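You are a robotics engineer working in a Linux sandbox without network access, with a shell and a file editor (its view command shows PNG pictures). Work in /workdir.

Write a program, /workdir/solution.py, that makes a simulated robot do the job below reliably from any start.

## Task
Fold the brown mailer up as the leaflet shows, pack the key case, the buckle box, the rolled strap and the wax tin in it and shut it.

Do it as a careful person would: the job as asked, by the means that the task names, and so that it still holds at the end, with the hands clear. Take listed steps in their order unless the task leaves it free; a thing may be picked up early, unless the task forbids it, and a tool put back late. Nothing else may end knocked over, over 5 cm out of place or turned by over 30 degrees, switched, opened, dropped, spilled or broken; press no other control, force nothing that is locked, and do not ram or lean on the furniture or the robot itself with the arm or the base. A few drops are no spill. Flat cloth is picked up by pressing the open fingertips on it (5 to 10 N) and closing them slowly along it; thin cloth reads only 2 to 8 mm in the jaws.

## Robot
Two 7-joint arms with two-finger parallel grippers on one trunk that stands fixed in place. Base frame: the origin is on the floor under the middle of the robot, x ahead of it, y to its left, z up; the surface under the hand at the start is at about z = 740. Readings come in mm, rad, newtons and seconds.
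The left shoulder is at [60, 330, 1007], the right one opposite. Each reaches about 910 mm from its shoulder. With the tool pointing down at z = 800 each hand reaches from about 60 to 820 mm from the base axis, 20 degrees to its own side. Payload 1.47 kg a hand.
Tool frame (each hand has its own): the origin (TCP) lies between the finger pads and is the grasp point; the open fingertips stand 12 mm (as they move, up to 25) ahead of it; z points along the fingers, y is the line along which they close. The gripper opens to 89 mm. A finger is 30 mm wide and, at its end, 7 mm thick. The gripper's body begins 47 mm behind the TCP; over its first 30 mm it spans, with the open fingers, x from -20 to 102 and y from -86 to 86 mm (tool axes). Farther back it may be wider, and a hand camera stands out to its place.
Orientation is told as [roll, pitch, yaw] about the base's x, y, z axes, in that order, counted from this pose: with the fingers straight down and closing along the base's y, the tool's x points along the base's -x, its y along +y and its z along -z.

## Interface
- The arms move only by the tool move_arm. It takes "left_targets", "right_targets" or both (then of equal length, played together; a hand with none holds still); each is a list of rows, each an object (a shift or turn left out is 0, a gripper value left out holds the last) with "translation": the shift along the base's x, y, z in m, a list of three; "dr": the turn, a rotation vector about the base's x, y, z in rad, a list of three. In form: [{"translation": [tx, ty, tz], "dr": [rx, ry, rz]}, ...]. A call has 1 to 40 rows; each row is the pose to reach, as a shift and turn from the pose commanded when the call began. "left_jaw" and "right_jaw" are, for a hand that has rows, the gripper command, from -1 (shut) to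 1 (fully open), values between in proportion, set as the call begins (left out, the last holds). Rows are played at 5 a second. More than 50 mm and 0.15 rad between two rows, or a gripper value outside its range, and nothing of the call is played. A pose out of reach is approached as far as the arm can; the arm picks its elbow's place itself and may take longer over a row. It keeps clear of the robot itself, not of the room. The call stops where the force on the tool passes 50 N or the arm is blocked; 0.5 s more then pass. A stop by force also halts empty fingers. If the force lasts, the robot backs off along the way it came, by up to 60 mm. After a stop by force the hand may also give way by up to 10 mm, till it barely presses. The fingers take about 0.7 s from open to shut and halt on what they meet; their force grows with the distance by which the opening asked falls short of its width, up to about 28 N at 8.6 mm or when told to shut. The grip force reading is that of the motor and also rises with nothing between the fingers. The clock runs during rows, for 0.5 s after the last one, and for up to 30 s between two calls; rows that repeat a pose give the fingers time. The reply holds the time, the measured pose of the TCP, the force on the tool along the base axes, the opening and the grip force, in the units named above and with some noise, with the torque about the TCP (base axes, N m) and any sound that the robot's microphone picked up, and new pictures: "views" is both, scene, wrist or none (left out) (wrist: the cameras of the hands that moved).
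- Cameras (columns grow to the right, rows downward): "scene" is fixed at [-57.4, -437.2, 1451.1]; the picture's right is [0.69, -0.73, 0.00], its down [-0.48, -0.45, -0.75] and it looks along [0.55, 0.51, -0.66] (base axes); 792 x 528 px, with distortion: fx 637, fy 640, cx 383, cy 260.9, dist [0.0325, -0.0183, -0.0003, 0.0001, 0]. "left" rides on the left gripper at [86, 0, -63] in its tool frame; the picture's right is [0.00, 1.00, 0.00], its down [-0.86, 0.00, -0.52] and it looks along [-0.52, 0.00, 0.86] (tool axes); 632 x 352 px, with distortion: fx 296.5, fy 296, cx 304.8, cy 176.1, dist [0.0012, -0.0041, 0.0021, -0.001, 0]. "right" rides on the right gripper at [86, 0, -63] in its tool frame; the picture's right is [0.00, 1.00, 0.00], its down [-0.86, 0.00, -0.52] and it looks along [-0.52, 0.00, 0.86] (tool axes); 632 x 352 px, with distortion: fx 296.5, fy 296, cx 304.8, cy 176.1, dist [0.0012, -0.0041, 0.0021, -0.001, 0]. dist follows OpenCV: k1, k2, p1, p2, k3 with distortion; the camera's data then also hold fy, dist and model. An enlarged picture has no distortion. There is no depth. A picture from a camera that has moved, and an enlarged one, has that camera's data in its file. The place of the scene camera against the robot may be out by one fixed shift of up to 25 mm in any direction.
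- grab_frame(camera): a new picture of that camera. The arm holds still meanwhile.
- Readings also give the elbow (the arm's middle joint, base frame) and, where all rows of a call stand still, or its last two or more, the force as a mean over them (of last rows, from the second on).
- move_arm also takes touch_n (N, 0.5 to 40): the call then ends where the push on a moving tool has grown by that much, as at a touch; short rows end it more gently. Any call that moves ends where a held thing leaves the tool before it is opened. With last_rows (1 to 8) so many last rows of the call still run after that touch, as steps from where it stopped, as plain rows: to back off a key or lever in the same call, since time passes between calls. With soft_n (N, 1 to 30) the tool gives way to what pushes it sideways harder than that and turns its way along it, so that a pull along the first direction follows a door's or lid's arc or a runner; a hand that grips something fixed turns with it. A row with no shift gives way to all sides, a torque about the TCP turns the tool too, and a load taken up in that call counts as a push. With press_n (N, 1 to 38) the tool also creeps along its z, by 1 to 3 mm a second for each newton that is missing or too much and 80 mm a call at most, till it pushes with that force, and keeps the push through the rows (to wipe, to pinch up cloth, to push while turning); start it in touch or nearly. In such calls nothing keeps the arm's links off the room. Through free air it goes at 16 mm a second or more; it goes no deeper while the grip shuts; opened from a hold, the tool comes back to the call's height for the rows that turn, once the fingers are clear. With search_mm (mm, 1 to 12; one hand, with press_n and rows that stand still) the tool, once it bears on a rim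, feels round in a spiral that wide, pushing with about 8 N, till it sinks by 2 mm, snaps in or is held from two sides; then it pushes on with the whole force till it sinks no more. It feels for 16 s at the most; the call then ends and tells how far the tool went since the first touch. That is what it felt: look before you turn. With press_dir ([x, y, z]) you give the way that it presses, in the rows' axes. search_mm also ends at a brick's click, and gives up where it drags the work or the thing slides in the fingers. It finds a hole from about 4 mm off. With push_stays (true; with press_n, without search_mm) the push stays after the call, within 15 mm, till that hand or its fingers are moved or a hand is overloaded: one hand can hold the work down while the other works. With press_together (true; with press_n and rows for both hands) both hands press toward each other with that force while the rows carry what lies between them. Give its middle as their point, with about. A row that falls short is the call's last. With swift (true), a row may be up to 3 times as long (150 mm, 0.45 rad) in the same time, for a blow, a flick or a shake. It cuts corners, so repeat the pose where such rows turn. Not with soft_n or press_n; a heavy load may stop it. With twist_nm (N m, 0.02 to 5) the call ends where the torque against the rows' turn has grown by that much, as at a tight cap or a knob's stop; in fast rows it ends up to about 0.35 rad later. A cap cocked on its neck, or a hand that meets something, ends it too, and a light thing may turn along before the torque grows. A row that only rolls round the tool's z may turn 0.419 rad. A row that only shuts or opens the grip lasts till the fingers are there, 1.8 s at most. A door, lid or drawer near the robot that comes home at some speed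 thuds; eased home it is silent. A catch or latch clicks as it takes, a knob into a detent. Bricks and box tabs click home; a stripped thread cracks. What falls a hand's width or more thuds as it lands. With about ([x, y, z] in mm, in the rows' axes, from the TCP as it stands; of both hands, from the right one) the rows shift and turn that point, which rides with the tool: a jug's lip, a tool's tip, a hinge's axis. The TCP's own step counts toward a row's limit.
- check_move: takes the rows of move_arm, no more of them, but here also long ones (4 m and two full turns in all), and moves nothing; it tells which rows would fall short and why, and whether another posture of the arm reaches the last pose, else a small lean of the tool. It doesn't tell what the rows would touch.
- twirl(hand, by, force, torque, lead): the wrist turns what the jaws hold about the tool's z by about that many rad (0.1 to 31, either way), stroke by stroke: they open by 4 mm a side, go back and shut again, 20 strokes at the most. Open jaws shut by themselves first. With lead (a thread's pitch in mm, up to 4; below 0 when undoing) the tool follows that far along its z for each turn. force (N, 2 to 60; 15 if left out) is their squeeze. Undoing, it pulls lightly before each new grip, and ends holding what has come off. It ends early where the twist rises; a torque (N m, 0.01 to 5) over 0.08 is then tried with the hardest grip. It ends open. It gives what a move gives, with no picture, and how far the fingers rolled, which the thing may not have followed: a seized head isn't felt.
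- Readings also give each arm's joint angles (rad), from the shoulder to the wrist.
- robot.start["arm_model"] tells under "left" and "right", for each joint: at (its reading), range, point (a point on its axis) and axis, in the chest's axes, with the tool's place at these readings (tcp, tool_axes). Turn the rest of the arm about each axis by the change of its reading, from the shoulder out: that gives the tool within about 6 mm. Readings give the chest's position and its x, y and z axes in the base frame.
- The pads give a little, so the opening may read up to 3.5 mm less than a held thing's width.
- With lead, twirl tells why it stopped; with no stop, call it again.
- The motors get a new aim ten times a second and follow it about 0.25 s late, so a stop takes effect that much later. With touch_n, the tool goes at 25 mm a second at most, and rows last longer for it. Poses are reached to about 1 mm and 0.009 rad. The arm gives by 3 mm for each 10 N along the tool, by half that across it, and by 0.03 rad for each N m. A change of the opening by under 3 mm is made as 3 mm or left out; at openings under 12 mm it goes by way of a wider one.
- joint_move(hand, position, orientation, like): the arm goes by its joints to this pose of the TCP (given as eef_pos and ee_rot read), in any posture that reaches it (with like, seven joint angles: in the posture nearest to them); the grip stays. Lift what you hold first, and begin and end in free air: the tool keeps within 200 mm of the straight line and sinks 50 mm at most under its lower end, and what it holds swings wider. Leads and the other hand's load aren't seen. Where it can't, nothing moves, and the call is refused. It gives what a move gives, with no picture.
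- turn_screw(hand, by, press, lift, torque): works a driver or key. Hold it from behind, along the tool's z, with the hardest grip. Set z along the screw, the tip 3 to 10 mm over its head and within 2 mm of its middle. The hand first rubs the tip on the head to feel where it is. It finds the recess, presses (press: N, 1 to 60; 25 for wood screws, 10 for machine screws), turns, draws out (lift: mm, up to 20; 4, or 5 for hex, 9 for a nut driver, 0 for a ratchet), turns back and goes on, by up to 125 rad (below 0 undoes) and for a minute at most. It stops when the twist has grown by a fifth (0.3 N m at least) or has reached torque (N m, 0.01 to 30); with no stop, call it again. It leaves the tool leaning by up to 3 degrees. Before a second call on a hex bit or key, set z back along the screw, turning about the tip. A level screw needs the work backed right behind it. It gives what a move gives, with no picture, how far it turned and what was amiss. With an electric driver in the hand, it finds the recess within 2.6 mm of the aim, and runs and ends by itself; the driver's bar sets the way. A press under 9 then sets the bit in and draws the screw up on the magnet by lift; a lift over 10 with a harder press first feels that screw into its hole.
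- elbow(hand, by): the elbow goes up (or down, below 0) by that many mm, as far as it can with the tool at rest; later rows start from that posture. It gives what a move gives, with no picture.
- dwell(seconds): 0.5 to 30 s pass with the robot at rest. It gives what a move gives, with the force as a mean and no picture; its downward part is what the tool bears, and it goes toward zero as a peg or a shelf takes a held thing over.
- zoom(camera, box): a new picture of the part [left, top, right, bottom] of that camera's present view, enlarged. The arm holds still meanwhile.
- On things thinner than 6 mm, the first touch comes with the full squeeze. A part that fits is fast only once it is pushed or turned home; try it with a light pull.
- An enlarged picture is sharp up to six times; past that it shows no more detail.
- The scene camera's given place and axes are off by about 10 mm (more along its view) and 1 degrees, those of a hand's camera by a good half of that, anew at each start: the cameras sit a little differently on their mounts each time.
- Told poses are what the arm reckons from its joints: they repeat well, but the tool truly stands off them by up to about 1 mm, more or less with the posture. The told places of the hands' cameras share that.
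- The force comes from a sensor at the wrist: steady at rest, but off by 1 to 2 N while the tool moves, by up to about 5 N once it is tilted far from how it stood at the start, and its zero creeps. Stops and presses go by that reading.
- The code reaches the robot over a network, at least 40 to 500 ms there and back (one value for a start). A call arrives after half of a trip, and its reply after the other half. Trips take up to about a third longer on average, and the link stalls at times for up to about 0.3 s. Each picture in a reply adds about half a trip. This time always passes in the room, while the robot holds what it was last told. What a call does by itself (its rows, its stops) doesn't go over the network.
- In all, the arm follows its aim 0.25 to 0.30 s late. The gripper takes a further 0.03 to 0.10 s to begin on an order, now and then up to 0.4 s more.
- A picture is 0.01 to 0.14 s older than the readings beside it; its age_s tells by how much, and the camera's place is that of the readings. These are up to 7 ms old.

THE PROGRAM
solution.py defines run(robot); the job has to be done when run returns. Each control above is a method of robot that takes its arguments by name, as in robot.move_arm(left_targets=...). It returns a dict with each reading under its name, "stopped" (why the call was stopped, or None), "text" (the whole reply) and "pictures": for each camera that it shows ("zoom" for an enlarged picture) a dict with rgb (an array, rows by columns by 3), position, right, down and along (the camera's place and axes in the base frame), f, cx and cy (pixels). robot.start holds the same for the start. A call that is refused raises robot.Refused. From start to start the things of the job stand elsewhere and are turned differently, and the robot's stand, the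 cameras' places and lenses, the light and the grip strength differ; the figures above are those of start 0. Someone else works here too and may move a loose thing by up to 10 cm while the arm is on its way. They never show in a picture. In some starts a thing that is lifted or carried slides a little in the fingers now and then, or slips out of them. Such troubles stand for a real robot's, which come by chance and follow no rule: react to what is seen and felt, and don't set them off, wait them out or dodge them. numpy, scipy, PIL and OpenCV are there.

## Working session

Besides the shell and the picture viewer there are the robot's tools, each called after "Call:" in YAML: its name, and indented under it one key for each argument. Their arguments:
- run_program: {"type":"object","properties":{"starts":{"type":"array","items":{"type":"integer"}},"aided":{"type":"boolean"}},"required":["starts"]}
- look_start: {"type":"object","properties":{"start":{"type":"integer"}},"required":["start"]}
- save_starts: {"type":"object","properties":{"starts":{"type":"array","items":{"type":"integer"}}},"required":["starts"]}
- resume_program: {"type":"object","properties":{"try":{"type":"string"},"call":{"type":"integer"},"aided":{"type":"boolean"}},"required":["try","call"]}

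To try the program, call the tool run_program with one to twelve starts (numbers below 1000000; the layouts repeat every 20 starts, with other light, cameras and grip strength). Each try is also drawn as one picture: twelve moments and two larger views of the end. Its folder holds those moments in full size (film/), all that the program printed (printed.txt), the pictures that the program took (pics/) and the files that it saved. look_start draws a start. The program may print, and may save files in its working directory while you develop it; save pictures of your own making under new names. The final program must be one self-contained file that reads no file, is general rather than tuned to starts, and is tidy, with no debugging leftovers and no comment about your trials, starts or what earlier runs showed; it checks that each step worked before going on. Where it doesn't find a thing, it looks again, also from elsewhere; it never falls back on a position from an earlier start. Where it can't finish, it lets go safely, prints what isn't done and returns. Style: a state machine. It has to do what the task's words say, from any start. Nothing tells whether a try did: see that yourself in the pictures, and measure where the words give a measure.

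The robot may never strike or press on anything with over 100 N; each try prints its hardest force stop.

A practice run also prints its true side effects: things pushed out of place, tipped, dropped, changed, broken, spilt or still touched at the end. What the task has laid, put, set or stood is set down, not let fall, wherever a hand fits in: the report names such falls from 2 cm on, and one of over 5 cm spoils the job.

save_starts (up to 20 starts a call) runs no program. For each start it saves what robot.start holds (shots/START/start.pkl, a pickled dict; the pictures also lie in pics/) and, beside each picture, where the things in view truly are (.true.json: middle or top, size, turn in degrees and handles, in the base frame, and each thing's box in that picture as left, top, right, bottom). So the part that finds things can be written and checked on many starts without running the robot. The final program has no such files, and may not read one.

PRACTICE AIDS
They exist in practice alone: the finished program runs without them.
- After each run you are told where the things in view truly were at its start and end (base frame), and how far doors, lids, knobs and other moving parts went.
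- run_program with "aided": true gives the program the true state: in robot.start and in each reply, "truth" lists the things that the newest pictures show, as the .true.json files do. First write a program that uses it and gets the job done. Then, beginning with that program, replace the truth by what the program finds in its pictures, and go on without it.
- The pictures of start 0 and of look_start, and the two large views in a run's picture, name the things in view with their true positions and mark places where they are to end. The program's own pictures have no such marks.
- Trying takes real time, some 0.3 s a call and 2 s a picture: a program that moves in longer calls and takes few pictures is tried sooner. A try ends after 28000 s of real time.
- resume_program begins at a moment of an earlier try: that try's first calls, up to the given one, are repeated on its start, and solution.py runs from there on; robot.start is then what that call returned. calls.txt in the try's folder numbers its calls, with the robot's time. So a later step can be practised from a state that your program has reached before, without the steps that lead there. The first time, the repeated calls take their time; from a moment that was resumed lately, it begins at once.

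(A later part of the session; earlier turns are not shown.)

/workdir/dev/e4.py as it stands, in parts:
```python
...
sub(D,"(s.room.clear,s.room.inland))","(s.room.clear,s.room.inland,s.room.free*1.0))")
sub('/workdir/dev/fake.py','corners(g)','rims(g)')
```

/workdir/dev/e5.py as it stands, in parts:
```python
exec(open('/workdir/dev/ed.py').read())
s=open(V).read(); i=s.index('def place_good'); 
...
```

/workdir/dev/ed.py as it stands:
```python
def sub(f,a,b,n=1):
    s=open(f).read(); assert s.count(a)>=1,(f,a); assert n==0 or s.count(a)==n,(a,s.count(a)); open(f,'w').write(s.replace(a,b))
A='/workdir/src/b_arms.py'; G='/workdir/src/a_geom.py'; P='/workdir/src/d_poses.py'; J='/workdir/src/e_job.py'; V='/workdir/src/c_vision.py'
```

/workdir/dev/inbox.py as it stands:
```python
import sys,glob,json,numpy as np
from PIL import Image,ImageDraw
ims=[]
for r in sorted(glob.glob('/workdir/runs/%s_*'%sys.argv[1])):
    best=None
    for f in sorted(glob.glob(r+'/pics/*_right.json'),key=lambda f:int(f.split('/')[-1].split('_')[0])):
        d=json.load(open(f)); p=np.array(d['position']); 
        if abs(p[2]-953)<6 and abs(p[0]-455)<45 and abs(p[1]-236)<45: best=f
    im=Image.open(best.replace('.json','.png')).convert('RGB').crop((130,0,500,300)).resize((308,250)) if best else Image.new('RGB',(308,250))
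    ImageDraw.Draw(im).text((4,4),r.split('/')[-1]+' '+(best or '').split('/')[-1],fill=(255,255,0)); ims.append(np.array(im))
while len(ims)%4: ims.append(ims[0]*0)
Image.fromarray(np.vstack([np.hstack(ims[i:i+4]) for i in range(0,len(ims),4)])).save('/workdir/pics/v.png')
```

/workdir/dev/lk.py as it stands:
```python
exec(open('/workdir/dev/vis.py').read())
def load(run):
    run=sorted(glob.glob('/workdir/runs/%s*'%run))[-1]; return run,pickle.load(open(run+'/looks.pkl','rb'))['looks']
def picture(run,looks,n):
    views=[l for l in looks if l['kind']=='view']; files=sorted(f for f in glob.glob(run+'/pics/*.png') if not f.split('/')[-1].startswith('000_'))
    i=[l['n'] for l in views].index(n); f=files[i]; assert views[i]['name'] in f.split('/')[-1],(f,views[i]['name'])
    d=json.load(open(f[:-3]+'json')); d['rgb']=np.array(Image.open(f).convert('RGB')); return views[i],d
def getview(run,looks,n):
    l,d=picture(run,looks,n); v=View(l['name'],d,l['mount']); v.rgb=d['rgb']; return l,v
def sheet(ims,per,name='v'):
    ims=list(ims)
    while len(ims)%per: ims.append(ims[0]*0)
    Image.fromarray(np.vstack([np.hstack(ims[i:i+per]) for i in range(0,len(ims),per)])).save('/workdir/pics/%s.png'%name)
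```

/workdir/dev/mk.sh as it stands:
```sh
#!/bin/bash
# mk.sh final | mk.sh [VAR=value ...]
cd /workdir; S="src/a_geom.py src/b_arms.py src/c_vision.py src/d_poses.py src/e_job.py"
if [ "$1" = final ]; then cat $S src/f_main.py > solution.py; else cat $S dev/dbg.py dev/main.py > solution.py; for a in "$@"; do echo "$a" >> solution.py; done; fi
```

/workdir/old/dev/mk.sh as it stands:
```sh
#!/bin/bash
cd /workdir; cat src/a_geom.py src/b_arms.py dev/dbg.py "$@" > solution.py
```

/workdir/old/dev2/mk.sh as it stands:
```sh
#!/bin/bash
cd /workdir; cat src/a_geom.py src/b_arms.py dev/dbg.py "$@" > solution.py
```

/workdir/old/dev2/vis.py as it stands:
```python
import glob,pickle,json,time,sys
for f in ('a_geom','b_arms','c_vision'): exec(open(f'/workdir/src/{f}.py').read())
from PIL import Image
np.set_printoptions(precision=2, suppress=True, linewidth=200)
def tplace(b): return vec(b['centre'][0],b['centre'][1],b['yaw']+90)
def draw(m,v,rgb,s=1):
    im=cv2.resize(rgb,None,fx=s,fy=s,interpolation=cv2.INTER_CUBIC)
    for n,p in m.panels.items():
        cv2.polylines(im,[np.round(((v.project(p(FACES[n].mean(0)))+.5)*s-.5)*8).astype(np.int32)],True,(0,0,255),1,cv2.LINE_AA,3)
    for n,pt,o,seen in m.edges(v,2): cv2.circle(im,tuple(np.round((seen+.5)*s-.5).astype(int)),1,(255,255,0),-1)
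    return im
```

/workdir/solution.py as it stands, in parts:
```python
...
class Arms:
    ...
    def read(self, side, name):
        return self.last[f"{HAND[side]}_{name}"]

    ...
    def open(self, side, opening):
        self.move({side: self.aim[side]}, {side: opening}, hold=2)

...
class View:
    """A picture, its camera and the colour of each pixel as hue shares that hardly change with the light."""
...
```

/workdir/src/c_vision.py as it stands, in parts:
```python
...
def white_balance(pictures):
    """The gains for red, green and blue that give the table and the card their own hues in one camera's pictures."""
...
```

```bash
cd /workdir; sed -n 380,720p src/e_job.py; cat src/f_main.py
```

```text
        self.expect({name + " outer": 90, name + " top": 88, name + " inner": 92})
        if half_rolled:
            arms.move({side: [astride, rolling(side, 85, 60, 30)]}, step=6, hold=2)
        else:
            arms.move({side: [under_side(side, a, np.interp(a, [40, 75], [113, 118])) for a in (10, *sweep(10, 78, 4))]
                       + [rolling(side, 0, 0, 35)]}, step=15, hold=1)
            arms.move({side: rolling(side, 0, 60, 35)}, {side: 60}, hold=1)
            arms.move({side: [rolling(side, a, 60, np.interp(a, [0, 85], [35, 30])) for a in sweep(0, 85, 5)]}, hold=2)
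        for opening in (51, 42, 34, 26):  # near the ridge, a push bends the outer crease rather than the inner one
            arms.move({side: astride_side(side, 70 if half_rolled else 77, opening, 35)}, {side: opening}, 3, hold=1)
        if side == LEFT:
            self.square_walls(RIGHT)
        for height, opening, tilt in ((63, 23, 25), (50, 20, 12)):
            arms.move({side: astride_side(side, height, opening, tilt)}, {side: opening}, step=2, hold=4)
        arms.move({side: across_side(side, 93, 25)}, {side: 26}, step=2, hold=3)
        if side == LEFT:
            arms.move({RIGHT: [arms.pose(RIGHT) + Z * 30, floor + Z * 80, floor + Z * 14]}, step=15)
            arms.press(RIGHT, floor, -Z * 25)
        self.lock_side(side)
        arms.move({-side: [floor + Z * height for height in (0, 8, 90)]}, step=20)
        if arms.clicks < TABS[side]:
            raise Trouble(f"the {name} tabs did not click home")
        squared = {"front": 88.5, "back": 88.5, name + " front ear": 90, name + " back ear": 90}
        self.mailer = self.mailer.changed(squared)

    def lock_side(self, side):
        """Pinches a rolled side flat, stroking it to help the inner wall along, and presses it down."""
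        arms, top = self.arms, across_side(side, 98, 72.5)
        for out, height in ((96, 26), (98, 29), *((99.5, 33), (99.5, 22)) * 4):
            arms.move({side: across_side(side, out, height)}, {side: 0}, step=1, hold=6)
            if arms.opening(side) < 11:
                break
        arms.move({side: across_side(side, 99.5, 23)}, step=2, hold=8)
        if not 7 < arms.opening(side) < 11:
            raise Trouble(f"the {HAND[side]} wall is {arms.opening(side):.1f} mm thick")
        arms.move({side: across_side(side, 99.5, 26)}, {side: 30}, hold=2)
        arms.move({side: top + Z * 16}, step=15, hold=1)
        arms.move({side: top + Z * 14}, {side: 0}, hold=1)
        arms.press(side, top, -Z * 22)
        arms.dwell(2)
        arms.move({side: [top, top + Z * 5, top + Z * 60]}, step=20)

    def square_walls(self, side):
        """Draws the front and back walls upright by the ears of one side, so that the other side can roll over."""
        arms = self.arms
        arms.move({side: [on_floor(side) + Z * height for height in (0, 5, 85)]}, step=25)
        for wall, first, force in (("front", 84, 3), ("back", 70, 6)):
            tip = partial(over_ear, side, wall)
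            arms.move({side: [tip(first, 25), tip(first, 3)]}, step=25, hold=1)
            arms.move({side: [arms.bearing(side, tip(a), -Z * np.interp(a - first, [0, 4], [0, force]))
                              for a in sweep(first, 87.5, 1.5)]}, hold=3)
            if wall == "front":
                arms.move({side: [tip(88, 3), tip(88, 30)]}, step=15)

    def tip_lid(self):
        """Bends the lid backwards until it rests clear of the box's opening."""
        arms, wall, angle = self.arms, on_side_wall(LEFT), self.mailer.angles["lid"] + 10
        self.approach({LEFT: wall + Z * 14, RIGHT: before_lid(angle)}, {LEFT: 0, RIGHT: 0})
        arms.press(LEFT, wall, -Z * 20)
        self.expect({"lid": -6})
        arms.move({RIGHT: [before_lid(a) for a in sweep(angle, -27, 2.5)]}, hold=10)
        arms.move({RIGHT: [before_lid(a) for a in sweep(-27, 12, 4)]})
        arms.move({LEFT: [wall, wall + Z * 10, wall + Z * 60]}, step=20)

    # ------------------------------------------------------------ packing

    def find_goods(self, name):
        """Looks down on the board, and on its surroundings if need be, until this thing is found."""
        near = self.goods.pop(name).p[:2] if name in self.goods else self.look_at
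        self.arms.open(RIGHT, 89)
        for shift in ((0, 0), (110, 0), (-110, 0), (0, 170), (0, -120)):
            spot = np.clip(near + shift, (310, -350), (640, 120))
            slant = np.interp(np.linalg.norm(spot - SHOULDER), [430, 730], [8, 34])  # keeps far spots within reach
            pose = viewing(vec(*spot, TABLE) + X * 30, lean(-X, slant), -X, 380)
            view = self.look_from(RIGHT, self.arms.frame.inverse() @ pose)
            found = {other: find_good(GOODS[other], view, spot) for other in GOODS if other not in self.packed}
            self.goods.update({other: pose for other, pose in found.items() if pose})
            if found[name]:
                return
        raise Trouble(f"the {name} is not to be seen")

    def leeway(self, name, pose):
        """The room to grip a thing: from its sides to the other goods, and from the hand's bulk to the mailer."""
        gaps = []
        for other in self.goods.keys() - self.packed - {name}:
            x, y, _ = abs((pose.inverse() @ self.goods[other])(footprint(GOODS[other]))).T
            gaps += list(y[x < 19] - GOODS[name].width / 2)
        bulk = (self.mailer.frame.inverse() @ pose)([(-100, 0, 0), (-50, 0, 0), (0, 40, 0), (0, -40, 0)])[:, :2]
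        for middle, half in (((0, 0), (66, 104)), ((75, 0), (35, 165))):  # round the box, and round its lid
            gaps += list(np.linalg.norm(np.maximum(abs(bulk - middle) - half, 0), axis=1) - 14)
        return min(gaps)

    def facing(self, name, pose):
        """Of the poses that a thing looks the same in, the one that leaves the hand most room and suits the wrist."""
        easy, circular = easy_yaw(pose.p), GOODS[name].length == GOODS[name].width
        yaws = pose.yaw + np.arange(-360, 361, 15 if circular else 180)

        def merit(yaw):
            to_turn = abs(easy + (135 if circular else 60) - yaw)  # roughly, on the way into the box
            return min(23, self.leeway(name, level_pose(*pose.p, yaw))) - to_turn / 100

        return level_pose(*pose.p, max(yaws[abs(yaws - easy) < 155], key=merit))

    def make_room(self, name, pose):
        """Draws a thing, with the fingertips on its top, to the nearest spot where the hand has room to grip it."""
        arms, on_table = self.arms, pose.p[2] < BOARD - 1

        def merit(shift):
            free = self.room.around(pose.p + shift) - 25 if on_table else 23
            return min(23, free, self.leeway(name, self.facing(name, pose + shift))) - np.linalg.norm(shift) / 15

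        shift = max((far * vec(cos(a), sin(a), 0) for far in range(10, 170 if on_table else 50, 10)
                     for a in range(0, 360, 30)), key=merit) @ arms.frame.R
        x, y, z = arms.frame.inverse()(pose.p + Z * GOODS[name].rims[-1][0])
        tilt = np.interp(np.linalg.norm(pose.p[:2] - SHOULDER), [380, 560], [0, 20])  # upright near the shoulder
        top = standing(x + 0.3 * tilt, y, -X, tilt, Y) + Z * (z - CARD)
        arms.swing_to(RIGHT, top + Z * 110, top)
        arms.move({RIGHT: top + Z * 45}, {RIGHT: 0}, hold=1)
        arms.move({RIGHT: top - Z * 4}, step=2, touch_n=4)
        pressed = arms.aim[RIGHT] - Z * 3
        arms.move({RIGHT: [pressed, pressed + shift]}, step=5, hold=2)
        arms.move({RIGHT: [pressed + shift + Z * height for height in (6, 110)]}, step=20)

    def take(self, name, pose):
        """Looks closely at a thing and grips it. Returns its pose, or None if it is not there or is hemmed in."""
        arms, good, views = self.arms, GOODS[name], []

        def hand(height):
            return arms.frame.inverse() @ pose @ on_good(good) + Z * height

        arms.swing_to(RIGHT, hand(130), hand(0))
        for height in (90, 32):
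            arms.move({RIGHT: hand(height)}, {RIGHT: good.width + 20}, hold=2)
            views.append(self.view("right"))
            pose, share = place_good(good, views, pose)
            if share < 0.7 or (gap := self.leeway(name, pose)) < 16:
                return None
        arms.move({RIGHT: hand(28)}, {RIGHT: good.width + 2 * np.clip(gap - 15, 3.5, 10)}, hold=1)
        arms.move({RIGHT: hand(0)}, step=5, hold=1, touch_n=6)
        if arms.pose(RIGHT).p[2] > hand(6.5).p[2]:
            del self.goods[name]
            raise Trouble(f"the fingers found no room round the {name}")
        arms.grip([RIGHT], good.width - 4, good.width + 3)
        self.held = name
        return pose

    def pick(self, name):
        """Grips a thing across its width, once the hand has room for that. Returns where it lay."""
        for attempt in range(5):
            if attempt:
                self.find_goods(name)
            pose = self.facing(name, self.goods[name])
            if self.leeway(name, pose) < 18:
                self.make_room(name, pose)
            elif pose := self.take(name, pose):
                return pose
        raise Trouble(f"the {name} could not be gripped")

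    def carry(self, way, step):
        self.arms.move({RIGHT: way}, step=step, hold=2, carrying=True)
        name = self.held
        if self.arms.opening(RIGHT) < GOODS[name].width - 4 or "held thing left" in (self.arms.last["stopped"] or ""):
            self.held = None
            del self.goods[name]
            self.look_at = self.arms.base_pose(RIGHT).p[:2]
            raise Trouble(f"the {name} slipped out")

    def set_down(self, depth, shove=0):
        """Lowers what is held until it touches, by `depth` at the most, slides it along X and lets go of it."""
        arms = self.arms
        arms.move({RIGHT: arms.aim[RIGHT] - Z * depth}, step=max(1.5, depth / 30), touch_n=3, carrying=True)
        rest = arms.pose(RIGHT) + vec(shove, 0, 0.5)
        if shove:
            arms.move({RIGHT: [rest - X * shove, rest]}, step=2, hold=1)
        arms.move({RIGHT: rest}, {RIGHT: max(arms.opening(RIGHT), GOODS[self.held].width) + 5}, hold=3)
        self.held = None
        arms.move({RIGHT: [rest + Z * 25, rest + Z * 90]}, step=15)

    def bring(self, name):
        """Takes a thing into the box, allowing for how far it has slid in the fingers."""
        arms, good, grip = self.arms, GOODS[name], on_good(GOODS[name])
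        lay, (x, y, yaw) = arms.frame.inverse() @ self.pick(name), good.spot
        self.carry([level_pose(*lay.p[:2], 40, lay.yaw) @ grip], 10)
        easy = easy_yaw(arms.frame(lay.p)) - arms.frame.yaw
        start = vec(min(lay.p[0], -90), lay.p[1], 70, easy + (lay.yaw - easy + 180) % 360 - 180)  # clear of the lid
        self.carry([level_pose(*place) @ grip for place in np.linspace(start, (-90, -200, 80, yaw), 5)], 25)
        self.look(self.views())
        self.carry([level_pose(x, y, 84, yaw) @ grip], 25)
        held, share = fit_good(good, [self.view("right")], arms.base_pose(RIGHT) @ grip.inverse(), (4, 0, 4, 0))
        slide = (arms.frame.inverse()(held.p) - vec(x, y, 84)) * (share > 0.5)
        self.carry([level_pose(*(vec(x, y, height) - slide), yaw) @ grip for height in (84, CARD + 10)], 25)
        self.set_down(16, good.end[0] - x)
        self.goods[name] = arms.frame @ level_pose(good.end[0], y, CARD, yaw)

    def pack(self, name):
        arms, good = self.arms, GOODS[name]
        self.step_aside()
        arms.swing_to(LEFT, post(LEFT), post(LEFT))
        if name not in self.goods:
            self.find_goods(name)
        if (abs(arms.frame.inverse()(self.goods[name].p)[:2]) > (64, 100)).any():  # unless it has fallen in
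            self.bring(name)
        self.packed.add(name)
        if good.end[1] != good.spot[1]:
            self.push(name)

    def push(self, name):
        """Pushes a thing towards its side of the box."""
        arms, good, high = self.arms, GOODS[name], vec(-30, 0, 130)
        end, way = good.end[1], np.sign(good.end[1])
        start = partial(beside_good, good, arms.frame.inverse()(self.goods[name].p)[1] - way * 6)
        arms.move({RIGHT: [Pose(high, arms.aim[RIGHT].R), Pose(high, start(0).R), start(32)]}, {RIGHT: 16}, hold=1)
        arms.move({RIGHT: start(6)}, step=4, touch_n=5)
        if arms.pose(RIGHT).p[2] > start(12).p[2]:
            raise Trouble(f"the fingers found no room beside the {name}")
        arms.move({RIGHT: beside_good(good, end, 6)}, step=4, hold=2)
        arms.move({RIGHT: [beside_good(good, end - way * 5, height) for height in (6, 100)]}, step=25)
        self.goods[name] = arms.frame @ level_pose(*good.end, CARD, 0)

    def check_goods(self):
        """Looks into the box: each thing must be seen on its floor."""
        arms = self.arms
        high, over = vec(-30, 0, 135), fingers(vec(-12, 12, 125), Z, Y)
        arms.move({RIGHT: [Pose(high, arms.aim[RIGHT].R), Pose(high, over.R), over]}, {RIGHT: 0}, hold=2)
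        view = self.view("right")
        for name, good in GOODS.items():
            if fit_good(good, [view], self.goods[name], (8, 8, 0, 4))[1] < 0.3:
                self.packed.remove(name)
                del self.goods[name]
        if len(self.packed) == len(GOODS):
            self.checked.add("goods")

    # ------------------------------------------------------------ shutting

    def wings(self):
        """Folds both wings, steers them into the box and presses the lid down far enough to keep them there."""
        arms, off = self.arms, -100 * sin(self.mailer.angles["lid"]) * X
        self.approach({side: on_wing(side, 0, 0, 15, 50) + off for side in HAND}, {LEFT: 40, RIGHT: 40})
        arms.move({side: on_wing(side, 0, 0, 15) + off for side in HAND}, step=20, hold=1)
        arms.move({side: on_wing(side, 0, 0, 15) for side in HAND}, step=5, hold=1)
        arms.grip(HAND, 1.5, 5)
        self.expect({"lid": 51, "left wing": 88, "right wing": 88})
        down = 3 * Z  # keeps the box on the table, or the goods would creep forwards
        arms.move({side: [on_wing(side, a, 0, 15) - down * min(1, a / 10) for a in sweep(0, 100, 5)]
                   for side in HAND}, hold=2)
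        for side in HAND:
            arms.open(side, 12)
            arms.move({side: on_wing(side, 100)}, hold=1)
            arms.grip([side], 1.5, 5)
        arms.move({side: [on_wing(side, 100, a) - down * min(1.3, a / 6) for a in sweep(0, 45, 3)]
                   for side in HAND}, hold=2)
        arms.move({side: [on_wing(side, a, 45) - Z for a in sweep(100, 91, 3)] for side in HAND}, hold=1)
        for side in HAND:
            clear = on_wing(side, 90, 45, 2, 28)
            arms.move({side: on_wing(side, 91, 45)}, {side: 14}, hold=3)
            arms.move({side: [clear, clear + side * Y * 70, fingers(vec(-10, side * 190, 170), Z, X)]}, step=15, hold=1)
            if side == LEFT:
                over = on_lid(42, 95, 30, 35)
                arms.move({LEFT: [over + vec(0, 130, 20), over, on_lid(42, 95, 30, 5)]}, {LEFT: 0}, step=20)
                arms.move({LEFT: [on_lid(a, 95, 30) for a in (43, 45)]}, step=3, hold=2)
        arms.move({LEFT: [on_lid(a, 67 / sin(a), 30) for a in sweep(45, 72, 1.5)]}, hold=5)
        arms.move({LEFT: [on_lid(a, 67 / sin(a), 30) for a in sweep(72, 42, 3)] + [on_lid(42, 100, 30, 35)]}, hold=2)

    def brace(self, right):
        """Sets the left hand against the back of the box, while the right one goes to a pose beside it."""
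        arms = self.arms
        if np.linalg.norm(arms.aim[LEFT].p - behind_box().p) > 10:
            arms.move({LEFT: Pose(behind_box(30).p + Z * 120, arms.aim[LEFT].R)}, {LEFT: 56})
            arms.swing_to(LEFT, behind_box(25) + Z * 110, behind_box())
            arms.swing_to(RIGHT, *right)
            self.look(self.views())
            arms.move({LEFT: [behind_box(12) + Z * 60, behind_box(12)]}, step=20, hold=1)
            arms.move({LEFT: behind_box(-3)}, step=3, hold=2)
            self.adopt(self.mailer.moved((*self.mailer.frame(-3 * X)[:2], self.mailer.place[2])))
        else:
            arms.swing_to(RIGHT, *right)
            self.look(self.views())

    def braced(self, force):
        return self.arms.bearing(LEFT, behind_box(), -X * force)

    def crease_tuck(self):
        """Pinches the tuck and twists it over, pushing it towards the lid so that the lid stays where it is."""
        arms, lid = self.arms, 46

        def pinch(angle, force):
            return arms.bearing(RIGHT, on_tuck(lid, angle), force * vec(sin(lid), 0, -cos(lid)))

        self.brace((on_tuck(lid, 0, 130), on_tuck(lid, 45)))
        arms.move({RIGHT: [on_tuck(lid, 0, 45), on_tuck(lid, 0)]}, {RIGHT: 50}, step=15, hold=1)
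        arms.grip([RIGHT], 1.5, 5)
        self.expect({"tuck": 52})
        arms.move({RIGHT: pinch(0, 6), LEFT: self.braced(6 * sin(lid))}, step=2, hold=3)
        arms.move({RIGHT: [pinch(a, 6) for a in sweep(0, 96, 3)]}, hold=3)
        arms.dwell(3)
        back = [(a, np.interp(a, [52, 75], [0, 6])) for a in sweep(96, 52, 4)]
        arms.move({RIGHT: [pinch(a, force) for a, force in back],
                   LEFT: [self.braced(force * sin(lid)) for _, force in back]}, hold=2)
        arms.move({RIGHT: on_tuck(lid, 52)}, {RIGHT: 24}, hold=4)
        arms.move({RIGHT: [on_tuck(lid, 52, 45), on_tuck(lid, 52, 130)]}, step=20)
        self.mailer = self.mailer.changed({"lid": lid})

    def shut(self):
        """Bends the tuck under, steers it in behind the front wall and presses the lid home."""
        arms = self.arms
        keys = np.array([(44, 50, 44, 0), (52, 66, 43, 1), (55, 85, 41, 3), (56, 112, 38, 4.5), (63, 112, 36, 4.5),
                         (71, 104, 33, 4), (75, 101, 29, 4)])  # lid, tuck, radius of the fingertip on the tuck, force
        first = astride_tuck(*keys[0, :3])
        self.brace((first + vec(0, -150, 60), astride_tuck(58, 90, 40)))
        arms.move({RIGHT: [first + Z * 40, first + Z * 5]}, {RIGHT: 54}, step=25)
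        self.expect({"lid": 90, "tuck": 89})
        for start, end in zip(keys, keys[1:]):
            way = [start + (end - start) * part for part in sweep(0, 1, 3 / (abs(end - start) @ (2, 1, 0, 0)))]
            arms.move({RIGHT: [arms.bearing(RIGHT, astride_tuck(lid, tuck, radius),
                                            force * lid_panel("tuck", lid, tuck).R[:, 2])
                               for lid, tuck, radius, force in way],
                       LEFT: [self.braced(max(0, -force * cos(lid + tuck) - 2)) for lid, tuck, _, force in way]},
                      hold=2)
        last = lid_panel("lid", keys[-1, 0]).inverse() @ astride_tuck(*keys[-1, :3])
        rear = last(vec(0, -27 * np.sign(last.R[0, 1]), tip_reach(54)))
        way = [fingers(lid_panel("lid", lid)(rear), lean(X, tilt), -Y, 54, X)
               for lid, tilt in ((75, 0), (76, 10), (83, 8))]
        arms.move({LEFT: [behind_box(10), behind_box(10) + Z * 90, behind_box(10) + vec(-60, 240, 120)]}, step=25)
        arms.move({RIGHT: way}, step=3, hold=2)
        arms.move({RIGHT: way[-1] + Z * 60}, step=8)
        arms.move({RIGHT: [on_lid(68, 108, -20, 25), on_lid(68, 108, -20, 3)]}, {RIGHT: 0}, step=20)
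        arms.move({RIGHT: [on_lid(a, 108, -20) for a in (*sweep(68, 86, 2), *sweep(86, 93, 0.5))]}, hold=4)
        if (gap := arms.pose(RIGHT).p[2] - on_lid(90, 108, -20).p[2]) > 2:
            raise Trouble(f"the lid stays {gap:.0f} mm open")
        arms.move({RIGHT: [on_lid(90, 108, -20, gap) for gap in (10, 80)]}, step=15)
        self.checked.add("lid")

    def check_box(self):
        """Stands back, gives the lid time to spring open if it will, and measures it."""
        self.withdraw()
        self.arms.dwell(5)
        self.measure()
        if self.mailer.angles["lid"] > 85:
            self.checked.add("box")


def run(robot):
    Job(robot).run()
```

```bash
cd /workdir; grep -n "View(" dev/*.py | head -30; cat dev/t51.py; cat dev/x98.py; cat dev/vis.py | head -30; awk 'length>120' src/*.py
```

```text
dev/e2.py:22:sub(J,'''        return View(name, picture, self.mounts.get(name, np.zeros(6)))
dev/e2.py:23:''','''        view = View(name, picture, self.mounts.get(name, np.zeros(6)))
dev/fake.py:55:            v=View(camera,p); im=np.zeros_like(p['rgb']); im[:]=(66,94,78)
dev/lay.py:4:    st=pickle.load(open(f'shots/{n}/start.pkl','rb')); p=st['pictures']['scene']; v=View('scene',p)
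dev/lk.py:9:    l,d=picture(run,looks,n); v=View(l['name'],d,l['mount']); v.rgb=d['rgb']; return l,v
dev/v1.py:8:    V=[View(HAND[p['side']],p) for p in S]
dev/v1.py:11:    V=[View(HAND[p['side']],p,mounts[HAND[p['side']]]) for p in S]
dev/v2.py:9:    V=[View(HAND[p['side']],p) for p in d['shots'] if p['side'] and p['tag']!='start']
dev/v3.py:10:    V=[View(HAND[p['side']],p) for p in d['shots'] if p['side'] and p['tag']!='start']
dev/v4.py:6:        v=View(cam,st['pictures'][cam]); T=json.load(open(f'shots/{n}/pics/000_{cam}.true.json'))['things']
dev/v4.py:16:v=View('right',dict(json.load(open('runs/047_start11/pics/296_right.json')),rgb=np.array(Image.open('runs/047_start11/pics/296_right.png').convert('RGB'))))
dev/v5.py:5:    V=[View(HAND[p['side']],p) for p in S]; t=time.time()
dev/v6.py:3:    st=pickle.load(open(f'shots/{n}/start.pkl','rb')); V=[View(k,p) for k,p in st['pictures'].items()]
dev/v7.py:4:    st=pickle.load(open(f'shots/{n}/start.pkl','rb')); p=st['pictures']['right']; v=View('right',p)
dev/x80.py:9:    return View(name,d,(mounts or {}).get(name,np.zeros(6)),run_gains(run,name))
exec(open('/workdir/dev/lk.py').read())
from multiprocessing import Pool
def one(r):
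    run,looks=load(r.split('/')[-1]); out=[]
    for l in looks:
        if l['kind']=='view' and l['name']=='right' and l['tag'][:4]=='pack' and not l['held']:
            _,v=getview(run,looks,l['n'])
            if v.camera.p[2]<1080: continue
            near=v.camera.p[:2]+(25,0)
            for name,g in GOODS.items():
                t=l['things'].get(name); on=t is not None and t['centre'][2]>755
                vis=on and (abs(v.outline(level_pose(*t['centre'][:2],749,t['yaw'])(rims(g)))-(316,150))<(312,146)).all()
                p=find_good(g,v,near)
                err=None if p is None or t is None else np.linalg.norm(p.p[:2]-t['centre'][:2])
                out.append((r[-2:],l['n'],name,bool(on),bool(vis),p is not None,err))
    return out
R=sum(Pool(2).map(one,sorted(sum([glob.glob('/workdir/runs/%s*'%a) for a in sys.argv[1:]],[]))),[])
print('visible',sum(r[4] for r in R),'missed',[r[:3] for r in R if r[4] and not r[5]])
print('wrong',[(r[:5],r[6] and round(r[6])) for r in R if r[5] and (r[6] is None or r[6]>8)])
import sys
argv=sys.argv; exec(open('/workdir/dev/x80.py').read().split("if __name__")[0])
run='/workdir/runs/'+argv[1]; I=ids(run); rows=[]
for k in I[3:9]:
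    v=load(run,k); f=glob.glob(f'{run}/pics/{k:03d}_*.png')[0]; rgb=np.array(Image.open(f).convert('RGB'))
    kind=np.dstack([(v.kind>0)*255,(v.kind<0)*160,v.kind*0]).astype(np.uint8)
    rows.append(cv2.resize(np.vstack([rgb,kind]),None,fx=.66,fy=.66))
Image.fromarray(np.vstack([np.hstack(rows[:3]),np.hstack(rows[3:])])).save('/workdir/pics/v.png')
m,mounts,room,views,I=survey(run); print(m.place,m.misfit(views),[round(m.misfit([v]),3) for v in views],mounts)
import glob,pickle,json,time,sys
for f in ('a_geom','b_arms','c_vision','d_poses'): exec(open(f'/workdir/src/{f}.py').read())
from PIL import Image
np.set_printoptions(precision=2, suppress=True, linewidth=200)
def tplace(b): return vec(b['centre'][0],b['centre'][1],b['yaw']+90)
def draw(m,v,rgb,s=1):
    im=cv2.resize(rgb,None,fx=s,fy=s,interpolation=cv2.INTER_CUBIC)
    for n,p in m.panels.items():
        cv2.polylines(im,[np.round(((v.project(p(FACES[n].mean(0)))+.5)*s-.5)*8).astype(np.int32)],True,(0,0,255),1,cv2.LINE_AA,3)
    for n,pt,o,seen in m.edges(v,2): cv2.circle(im,tuple(np.round((seen+.5)*s-.5).astype(int)),1,(255,255,0),-1)
    return im
```

```bash
cd /workdir; cat dev/x80.py; python3 - <<'E'
exec(open('/workdir/dev/ed.py').read())
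sub('/workdir/dev/fake.py',"v=View(camera,p);","v=View(camera,p,np.zeros(6),1);")
sub('/workdir/dev/lk.py',"v=View(l['name'],d,l['mount']);","v=View(l['name'],d,l['mount'],cam_gains(run,looks,l['name']));")
sub('/workdir/dev/lk.py',"def getview(","""_G={}
def cam_gains(run,looks,name):
    if (run,name) not in _G: _G[run,name]=white_balance([picture(run,looks,l['n'])[1] for l in looks if l['kind']=='view' and l['name']==name and l['tag'].startswith('survey')])
    return _G[run,name]
def getview(""")
E
dev/mk.sh; OMP_NUM_THREADS=1 timeout 500 python3 dev/fake.py 9 | tail -8; cp cand_103.py solution.py
```

```text
import sys,glob,json,numpy as np
from PIL import Image
for f in 'a_geom b_arms c_vision d_poses'.split(): exec(open(f'/workdir/src/{f}.py').read())
np.set_printoptions(precision=1,suppress=True)
def load(run,k,mounts=None):
    f=glob.glob(f'{run}/pics/{k:03d}_*.json')[0]; d=json.load(open(f)); d['rgb']=np.array(Image.open(f[:-5]+'.png').convert('RGB'))
    name=f[:-5].split('_')[-1]
    d['dist']=np.array(d.get('dist',np.zeros(5)))
    return View(name,d,(mounts or {}).get(name,np.zeros(6)),run_gains(run,name))
@lru_cache(None)
def run_gains(run,name):
    return white_balance([dict(rgb=np.array(Image.open(f).convert('RGB'))) for f in sorted(glob.glob(f'{run}/pics/*_{name}.png'))[1:5]])
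def ids(run): return sorted(int(f.split('/')[-1][:3]) for f in glob.glob(run+'/pics/*.json') if not f.split('/')[-1].startswith('000'))
def survey(run):
    I=ids(run); views=[load(run,k) for k in I[3:9]]
    mounts={n:np.zeros(6) for n in ('left','right')}
    m,u=fit(find_blank(views[:2]),views,mounts,(14,12,5,2))
    return m,mounts,Room(views,m),views,I
if __name__=='__main__':
    run=sys.argv[1]
    m,mounts,room,views,I=survey(run)
    print(m.place,I)
    p=room.choose(m.place,FOR_WALLS); print('choose',p)
    for ks in eval(sys.argv[2]):
        vs=[load(run,k,mounts) for k in ks]
        for v in vs: v.kind[(v.kind>0)&~room.behind(v)]=0
        mm=find_blank(vs); mm,u=fit(mm,vs); print(ks,mm.place,u,mm.misfit(vs),'choose',room.choose(mm.place,FOR_WALLS))
    img=np.dstack([np.clip(128+room.clear*2,0,255),room.free*255,np.clip(128+room.inland*2,0,255)]).astype(np.uint8)
    img=cv2.resize(img,None,fx=3,fy=3,interpolation=cv2.INTER_NEAREST)
    for pl,col in((m.place,(0,0,0)),(p,(255,0,0))):
        for n,pose in m.moved(pl).panels.items(): cv2.polylines(img,[np.round(3*TableMap.cells(pose(FACES[n][0]))).astype(np.int32)],True,col,1)
    Image.fromarray(img[::-1,::-1]).save('/workdir/pics/v.png')
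end check the box call 516 t 1040 shorts [] rise {1: 0.0, -1: 0.0}
left min [-1.0, -1.1, -0.5, 1.3, -0.7, -0.0, -1.8] max [0.7, 0.9, 1.3, 3.1, 1.6, 1.7, 2.3]
right min [-0.1, -0.5, -1.2, 1.0, -0.9, -0.4, -2.9] max [1.9, 1.0, 0.5, 2.8, 1.4, 1.8, 2.6]
```

```bash
cd /workdir; OMP_NUM_THREADS=1 python3 dev/x98.py 103_start172; ls runs | tail -50 | tr '\n' ' '; nproc
```

```text
[391.8 213.5 -17.8] 0.0003689833682123582 [np.float64(0.002), np.float64(0.002), np.float64(0.001), np.float64(0.002), np.float64(0.002), np.float64(0.002)] {'left': array([ 3.5, -0.6, -0.4, -0.1, -0.2,  0.4]), 'right': array([ 3.1, -2.5, -2.9,  0.1,  0.4,  0.1])}
083_start139 084_start136 085_start137 086_start137 087_start137 088_start137 089_start137 090_start135 090_start136 090_start68 090_start72 091_start146 091_start147 091_start148 091_start149 091_start150 091_start151 091_start152 091_start153 091_start154 091_start155 091_start156 091_start157 092_start149 092_start152 093_start152 094_start152 095_start152 096_start152 097_start152 098_start152 099_start152 100_start135 100_start149 100_start152 100_start156 101_start149 102_start149 103_start160 103_start161 103_start162 103_start163 103_start164 103_start165 103_start166 103_start167 103_start168 103_start169 103_start172 103_start175 2
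```

```bash
cd /workdir; OMP_NUM_THREADS=1 timeout 550 python3 dev/t51.py 100 090 083; python3 dev/inbox.py 103
```

```text
visible 56 missed []
wrong []
```

View /workdir/pics/v.png

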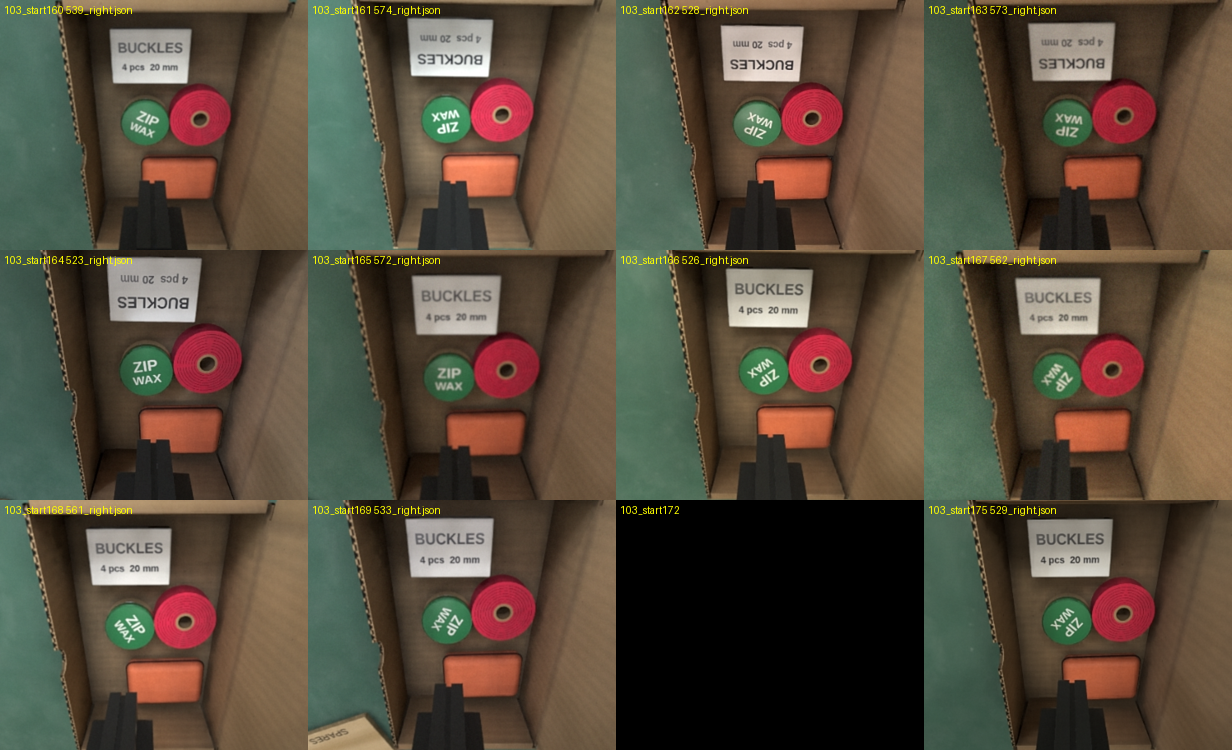

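```bash
cd /workdir; dev/mk.sh final; awk 'length>120' solution.py; python3 -m pyflakes solution.py 2>/dev/null; cp solution.py cand_104.py; rm -rf src_104; cp -r src src_104
```

```text
(no output)
```

Call:
run_program:
  starts: [172,1046,1073,180,181,182,183,184,185,187,188,189]

```text
start 172: the program ran to its end; ended at 1078 s after 552 calls; force stops 0; side effects: none; picture: runs/109_start172/film.png
truly, at the start (base frame, mm): brown mailer middle [392.0, 213.0, 741.0], turned -108.0 degrees; key case middle [374.0, -121.0, 758.0], turned -13.0 degrees; brown mailer inside top [395.0, 212.0, 743.0], turned -108.0 degrees; buckle box middle [351.0, -210.0, 759.0], turned -13.0 degrees; rolled strap middle [446.0, -231.0, 759.0], turned -13.0 degrees; wax tin middle [472.0, -143.0, 758.0], turned -13.0 degrees; brown mailer back wall middle [483.0, 184.0, 741.0], turned to -0.0 degrees (shut 90.0, open 0.0); brown mailer right back ear middle [442.0, 62.0, 741.0], turned to 0.0 degrees (shut 90.0, open 0.0); brown mailer right outer wall middle [351.0, 85.0, 741.0], turned to 0.0 degrees (shut 90.0, open 0.0); brown mailer lid middle [572.0, 156.0, 741.0], turned to 0.0 degrees (shut 90.0, open 0.0); brown mailer right wall top middle [340.0, 51.0, 741.0], turned to 0.0 degrees (shut 90.0, open 0.0); brown mailer right lid wing middle [538.0, 45.0, 741.0], turned to 0.0 degrees (shut 90.0, open 0.0); brown mailer front wall middle [301.0, 242.0, 741.0], turned to 0.0 degrees (shut 90.0, open 0.0); brown mailer right inner wall middle [330.0, 19.0, 741.0], turned to 0.0 degrees (shut 90.0, open 0.0); brown mailer left back ear middle [520.0, 307.0, 741.0], turned to 0.0 degrees (shut 90.0, open 0.0); brown mailer right front ear middle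 [263.0, 119.0, 741.0], turned to -0.0 degrees (shut 90.0, open 0.0)
truly, at the end (base frame, mm): brown mailer left wall top middle [453.0, 236.0, 805.0], turned to 89.5 degrees (shut 90.0, open 0.0); brown mailer right wall top middle [530.0, 51.0, 805.0], turned to 87.6 degrees (shut 90.0, open 0.0); brown mailer left lid wing middle [456.0, 229.0, 779.0], turned to 89.0 degrees (shut 90.0, open 0.0); brown mailer right lid wing middle [527.0, 58.0, 779.0], turned to 89.0 degrees (shut 90.0, open 0.0); brown mailer left outer wall middle [452.0, 239.0, 773.0], turned to 89.6 degrees (shut 90.0, open 0.0); brown mailer right outer wall middle [531.0, 48.0, 773.0], turned to 89.6 degrees (shut 90.0, open 0.0); brown mailer left inner wall middle [455.0, 233.0, 774.0], turned to 89.9 degrees (shut 90.0, open 0.0); brown mailer right inner wall middle [528.0, 55.0, 774.0], turned to 91.8 degrees (shut 90.0, open 0.0); brown mailer lid middle [492.0, 144.0, 802.0], turned to 90.9 degrees (shut 90.0, open 0.0); brown mailer front wall middle [432.0, 119.0, 773.0], turned to 89.1 degrees (shut 90.0, open 0.0); brown mailer tuck flap middle [435.0, 120.0, 772.0], turned to 88.7 degrees (shut 90.0, open 0.0); brown mailer back wall middle [550.0, 168.0, 773.0], turned to 91.2 degrees (shut 90.0, open 0.0); spares board middle [404.0, -181.0, 744.0], turned -13.0 degrees
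truly, parts that move: brown mailer back wall turns from 90 (shut) to 0 (open) degrees: -0 at the start, -0 to 101.5 on the way, 91.2 at the end; brown mailer right back ear turns from 90 (shut) to 0 (open) degrees: 0 at the start, -1.5 to 139.9 on the way, 89.6 at the end; brown mailer right outer wall turns from 90 (shut) to 0 (open) degrees: 0 at the start, 0 to 90.4 on the way, 89.6 at the end; brown mailer lid turns from 90 (shut) to 0 (open) degrees: 0 at the start, -18.8 to 90.9 on the way, 90.9 at the end; brown mailer right wall top turns from 90 (shut) to 0 (open) degrees: 0 at the start, -0.7 to 98.4 on the way, 87.6 at the end; brown mailer right lid wing turns from 90 (shut) to 0 (open) degrees: 0 at the start, 0 to 100.1 on the way, 89 at the end; brown mailer front wall turns from 90 (shut) to 0 (open) degrees: 0 at the start, 0 to 150.1 on the way, 89.1 at the end; brown mailer right inner wall turns from 90 (shut) to 0 (open) degrees: 0 at the start, -0.2 to 108.4 on the way, 91.8 at the end

start 1046: the program ran to its end; ended at 1199 s after 552 calls; force stops 0; side effects: none; picture: runs/109_start1046/film.png
truly, at the start (base frame, mm): brown mailer middle [449.0, 151.0, 741.0], turned -97.0 degrees; key case middle [635.0, -285.0, 758.0], turned -171.0 degrees; brown mailer inside top [453.0, 150.0, 743.0], turned -97.0 degrees; buckle box middle [623.0, -194.0, 759.0], turned -171.0 degrees; rolled strap middle [527.0, -209.0, 759.0], turned -171.0 degrees; wax tin middle [535.0, -301.0, 758.0], turned -171.0 degrees; brown mailer right outer wall middle [433.0, 17.0, 741.0], turned to 0.0 degrees (shut 90.0, open 0.0); brown mailer back wall middle [544.0, 140.0, 741.0], turned to -0.0 degrees (shut 90.0, open 0.0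); brown mailer right back ear middle [527.0, 12.0, 741.0], turned to 0.0 degrees (shut 90.0, open 0.0); brown mailer front wall middle [354.0, 162.0, 741.0], turned to 0.0 degrees (shut 90.0, open 0.0); brown mailer right wall top middle [429.0, -18.0, 741.0], turned to 0.0 degrees (shut 90.0, open 0.0); brown mailer right front ear middle [340.0, 34.0, 741.0], turned to -0.0 degrees (shut 90.0, open 0.0); spares board middle [584.0, -241.0, 744.0], turned -171.0 degrees; brown mailer right inner wall middle [425.0, -52.0, 741.0], turned to 0.0 degrees (shut 90.0, open 0.0); brown mailer lid middle [637.0, 129.0, 741.0], turned to 0.0 degrees (shut 90.0, open 0.0); brown mailer left outer wall middle [465.0, 285.0, 741.0], turned to 0.0 degrees (shut 90.0, open 0.0)
truly, at the end (base frame, mm): brown mailer right wall top middle [530.0, 54.0, 805.0], turned to 88.7 degrees (shut 90.0, open 0.0); brown mailer left wall top middle [452.0, 239.0, 804.0], turned to 91.8 degrees (shut 90.0, open 0.0); brown mailer right lid wing middle [527.0, 61.0, 779.0], turned to 89.0 degrees (shut 90.0, open 0.0); brown mailer left lid wing middle [455.0, 232.0, 779.0], turned to 89.0 degrees (shut 90.0, open 0.0); brown mailer right outer wall middle [531.0, 51.0, 773.0], turned to 89.6 degrees (shut 90.0, open 0.0); brown mailer left outer wall middle [451.0, 242.0, 773.0], turned to 89.6 degrees (shut 90.0, open 0.0); brown mailer right inner wall middle [528.0, 58.0, 774.0], turned to 90.7 degrees (shut 90.0, open 0.0); brown mailer left inner wall middle [454.0, 235.0, 773.0], turned to 87.5 degrees (shut 90.0, open 0.0); brown mailer lid middle [491.0, 147.0, 802.0], turned to 90.9 degrees (shut 90.0, open 0.0); brown mailer front wall middle [432.0, 122.0, 773.0], turned to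 89.2 degrees (shut 90.0, open 0.0); brown mailer tuck flap middle [434.0, 123.0, 772.0], turned to 88.7 degrees (shut 90.0, open 0.0); brown mailer back wall middle [549.0, 171.0, 773.0], turned to 91.2 degrees (shut 90.0, open 0.0); spares board middle [584.0, -241.0, 744.0], turned -171.0 degrees
truly, parts that move: brown mailer right outer wall turns from 90 (shut) to 0 (open) degrees: 0 at the start, 0 to 90.4 on the way, 89.6 at the end; brown mailer back wall turns from 90 (shut) to 0 (open) degrees: -0 at the start, -0 to 96.8 on the way, 91.2 at the end; brown mailer right back ear turns from 90 (shut) to 0 (open) degrees: 0 at the start, 0 to 137.4 on the way, 89.6 at the end; brown mailer front wall turns from 90 (shut) to 0 (open) degrees: 0 at the start, 0 to 150.2 on the way, 89.2 at the end; brown mailer right wall top turns from 90 (shut) to 0 (open) degrees: 0 at the start, -0.7 to 98.5 on the way, 88.7 at the end; brown mailer right front ear turns from 90 (shut) to 0 (open) degrees: -0 at the start, -35.7 to 139.7 on the way, 89.6 at the end; brown mailer right inner wall turns from 90 (shut) to 0 (open) degrees: 0 at the start, -0.1 to 109.8 on the way, 90.7 at the end; brown mailer lid turns from 90 (shut) to 0 (open) degrees: 0 at the start, -17.5 to 90.9 on the way, 90.9 at the end

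start 1073: the program ran to its end; ended at 1278 s after 556 calls; force stops 0; side effects: none; picture: runs/109_start1073/film.png
truly, at the start (base frame, mm): brown mailer middle [380.0, 258.0, 741.0], turned -98.0 degrees; key case middle [446.0, -169.0, 758.0], turned 7.0 degrees; brown mailer inside top [384.0, 257.0, 743.0], turned -98.0 degrees; buckle box middle [456.0, -260.0, 759.0], turned 7.0 degrees; rolled strap middle [552.0, -248.0, 759.0], turned 7.0 degrees; wax tin middle [546.0, -156.0, 758.0], turned 7.0 degrees; brown mailer back wall middle [475.0, 244.0, 741.0], turned to -0.0 degrees (shut 90.0, open 0.0); brown mailer lid middle [568.0, 230.0, 741.0], turned to 0.0 degrees (shut 90.0, open 0.0); brown mailer right back ear middle [455.0, 117.0, 741.0], turned to 0.0 degrees (shut 90.0, open 0.0); spares board middle [495.0, -215.0, 744.0], turned 7.0 degrees; brown mailer left back ear middle [492.0, 371.0, 741.0], turned to 0.0 degrees (shut 90.0, open 0.0); brown mailer right lid wing middle [552.0, 116.0, 741.0], turned to 0.0 degrees (shut 90.0, open 0.0); brown mailer left lid wing middle [585.0, 345.0, 741.0], turned to 0.0 degrees (shut 90.0, open 0.0); brown mailer right outer wall middle [361.0, 124.0, 741.0], turned to 0.0 degrees (shut 90.0, open 0.0); brown mailer left outer wall middle [400.0, 391.0, 741.0], turned to 0.0 degrees (shut 90.0, open 0.0); brown mailer tuck flap middle [657.0, 217.0, 741.0], turned to -0.0 degrees (shut 90.0, open 0.0)
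truly, at the end (base frame, mm): brown mailer middle [487.0, 146.0, 741.0], turned -66.0 degrees; brown mailer right wall top middle [527.0, 54.0, 804.0], turned to 90.7 degrees (shut 90.0, open 0.0); brown mailer left wall top middle [446.0, 238.0, 805.0], turned to 89.5 degrees (shut 90.0, open 0.0); brown mailer right lid wing middle [523.0, 61.0, 779.0], turned to 89.0 degrees (shut 90.0, open 0.0); brown mailer left lid wing middle [449.0, 231.0, 779.0], turned to 89.0 degrees (shut 90.0, open 0.0); brown mailer right outer wall middle [528.0, 51.0, 773.0], turned to 89.6 degrees (shut 90.0, open 0.0); brown mailer left outer wall middle [445.0, 241.0, 773.0], turned to 89.6 degrees (shut 90.0, open 0.0); brown mailer right inner wall middle [525.0, 58.0, 773.0], turned to 88.7 degrees (shut 90.0, open 0.0); brown mailer right front ear middle [494.0, 40.0, 772.0], turned to 89.6 degrees (shut 90.0, open 0.0); brown mailer left inner wall middle [448.0, 234.0, 774.0], turned to 89.8 degrees (shut 90.0, open 0.0); brown mailer lid middle [487.0, 146.0, 802.0], turned to 90.9 degrees (shut 90.0, open 0.0); brown mailer front wall middle [428.0, 120.0, 773.0], turned to 89.2 degrees (shut 90.0, open 0.0); brown mailer tuck flap middle [430.0, 121.0, 772.0], turned to 88.7 degrees (shut 90.0, open 0.0); brown mailer back wall middle [545.0, 171.0, 773.0], turned to 91.2 degrees (shut 90.0, open 0.0); spares board middle [495.0, -215.0, 744.0], turned 7.0 degrees; mailer leaflet middle [830.0, 208.0, 873.0], turned -98.0 degrees
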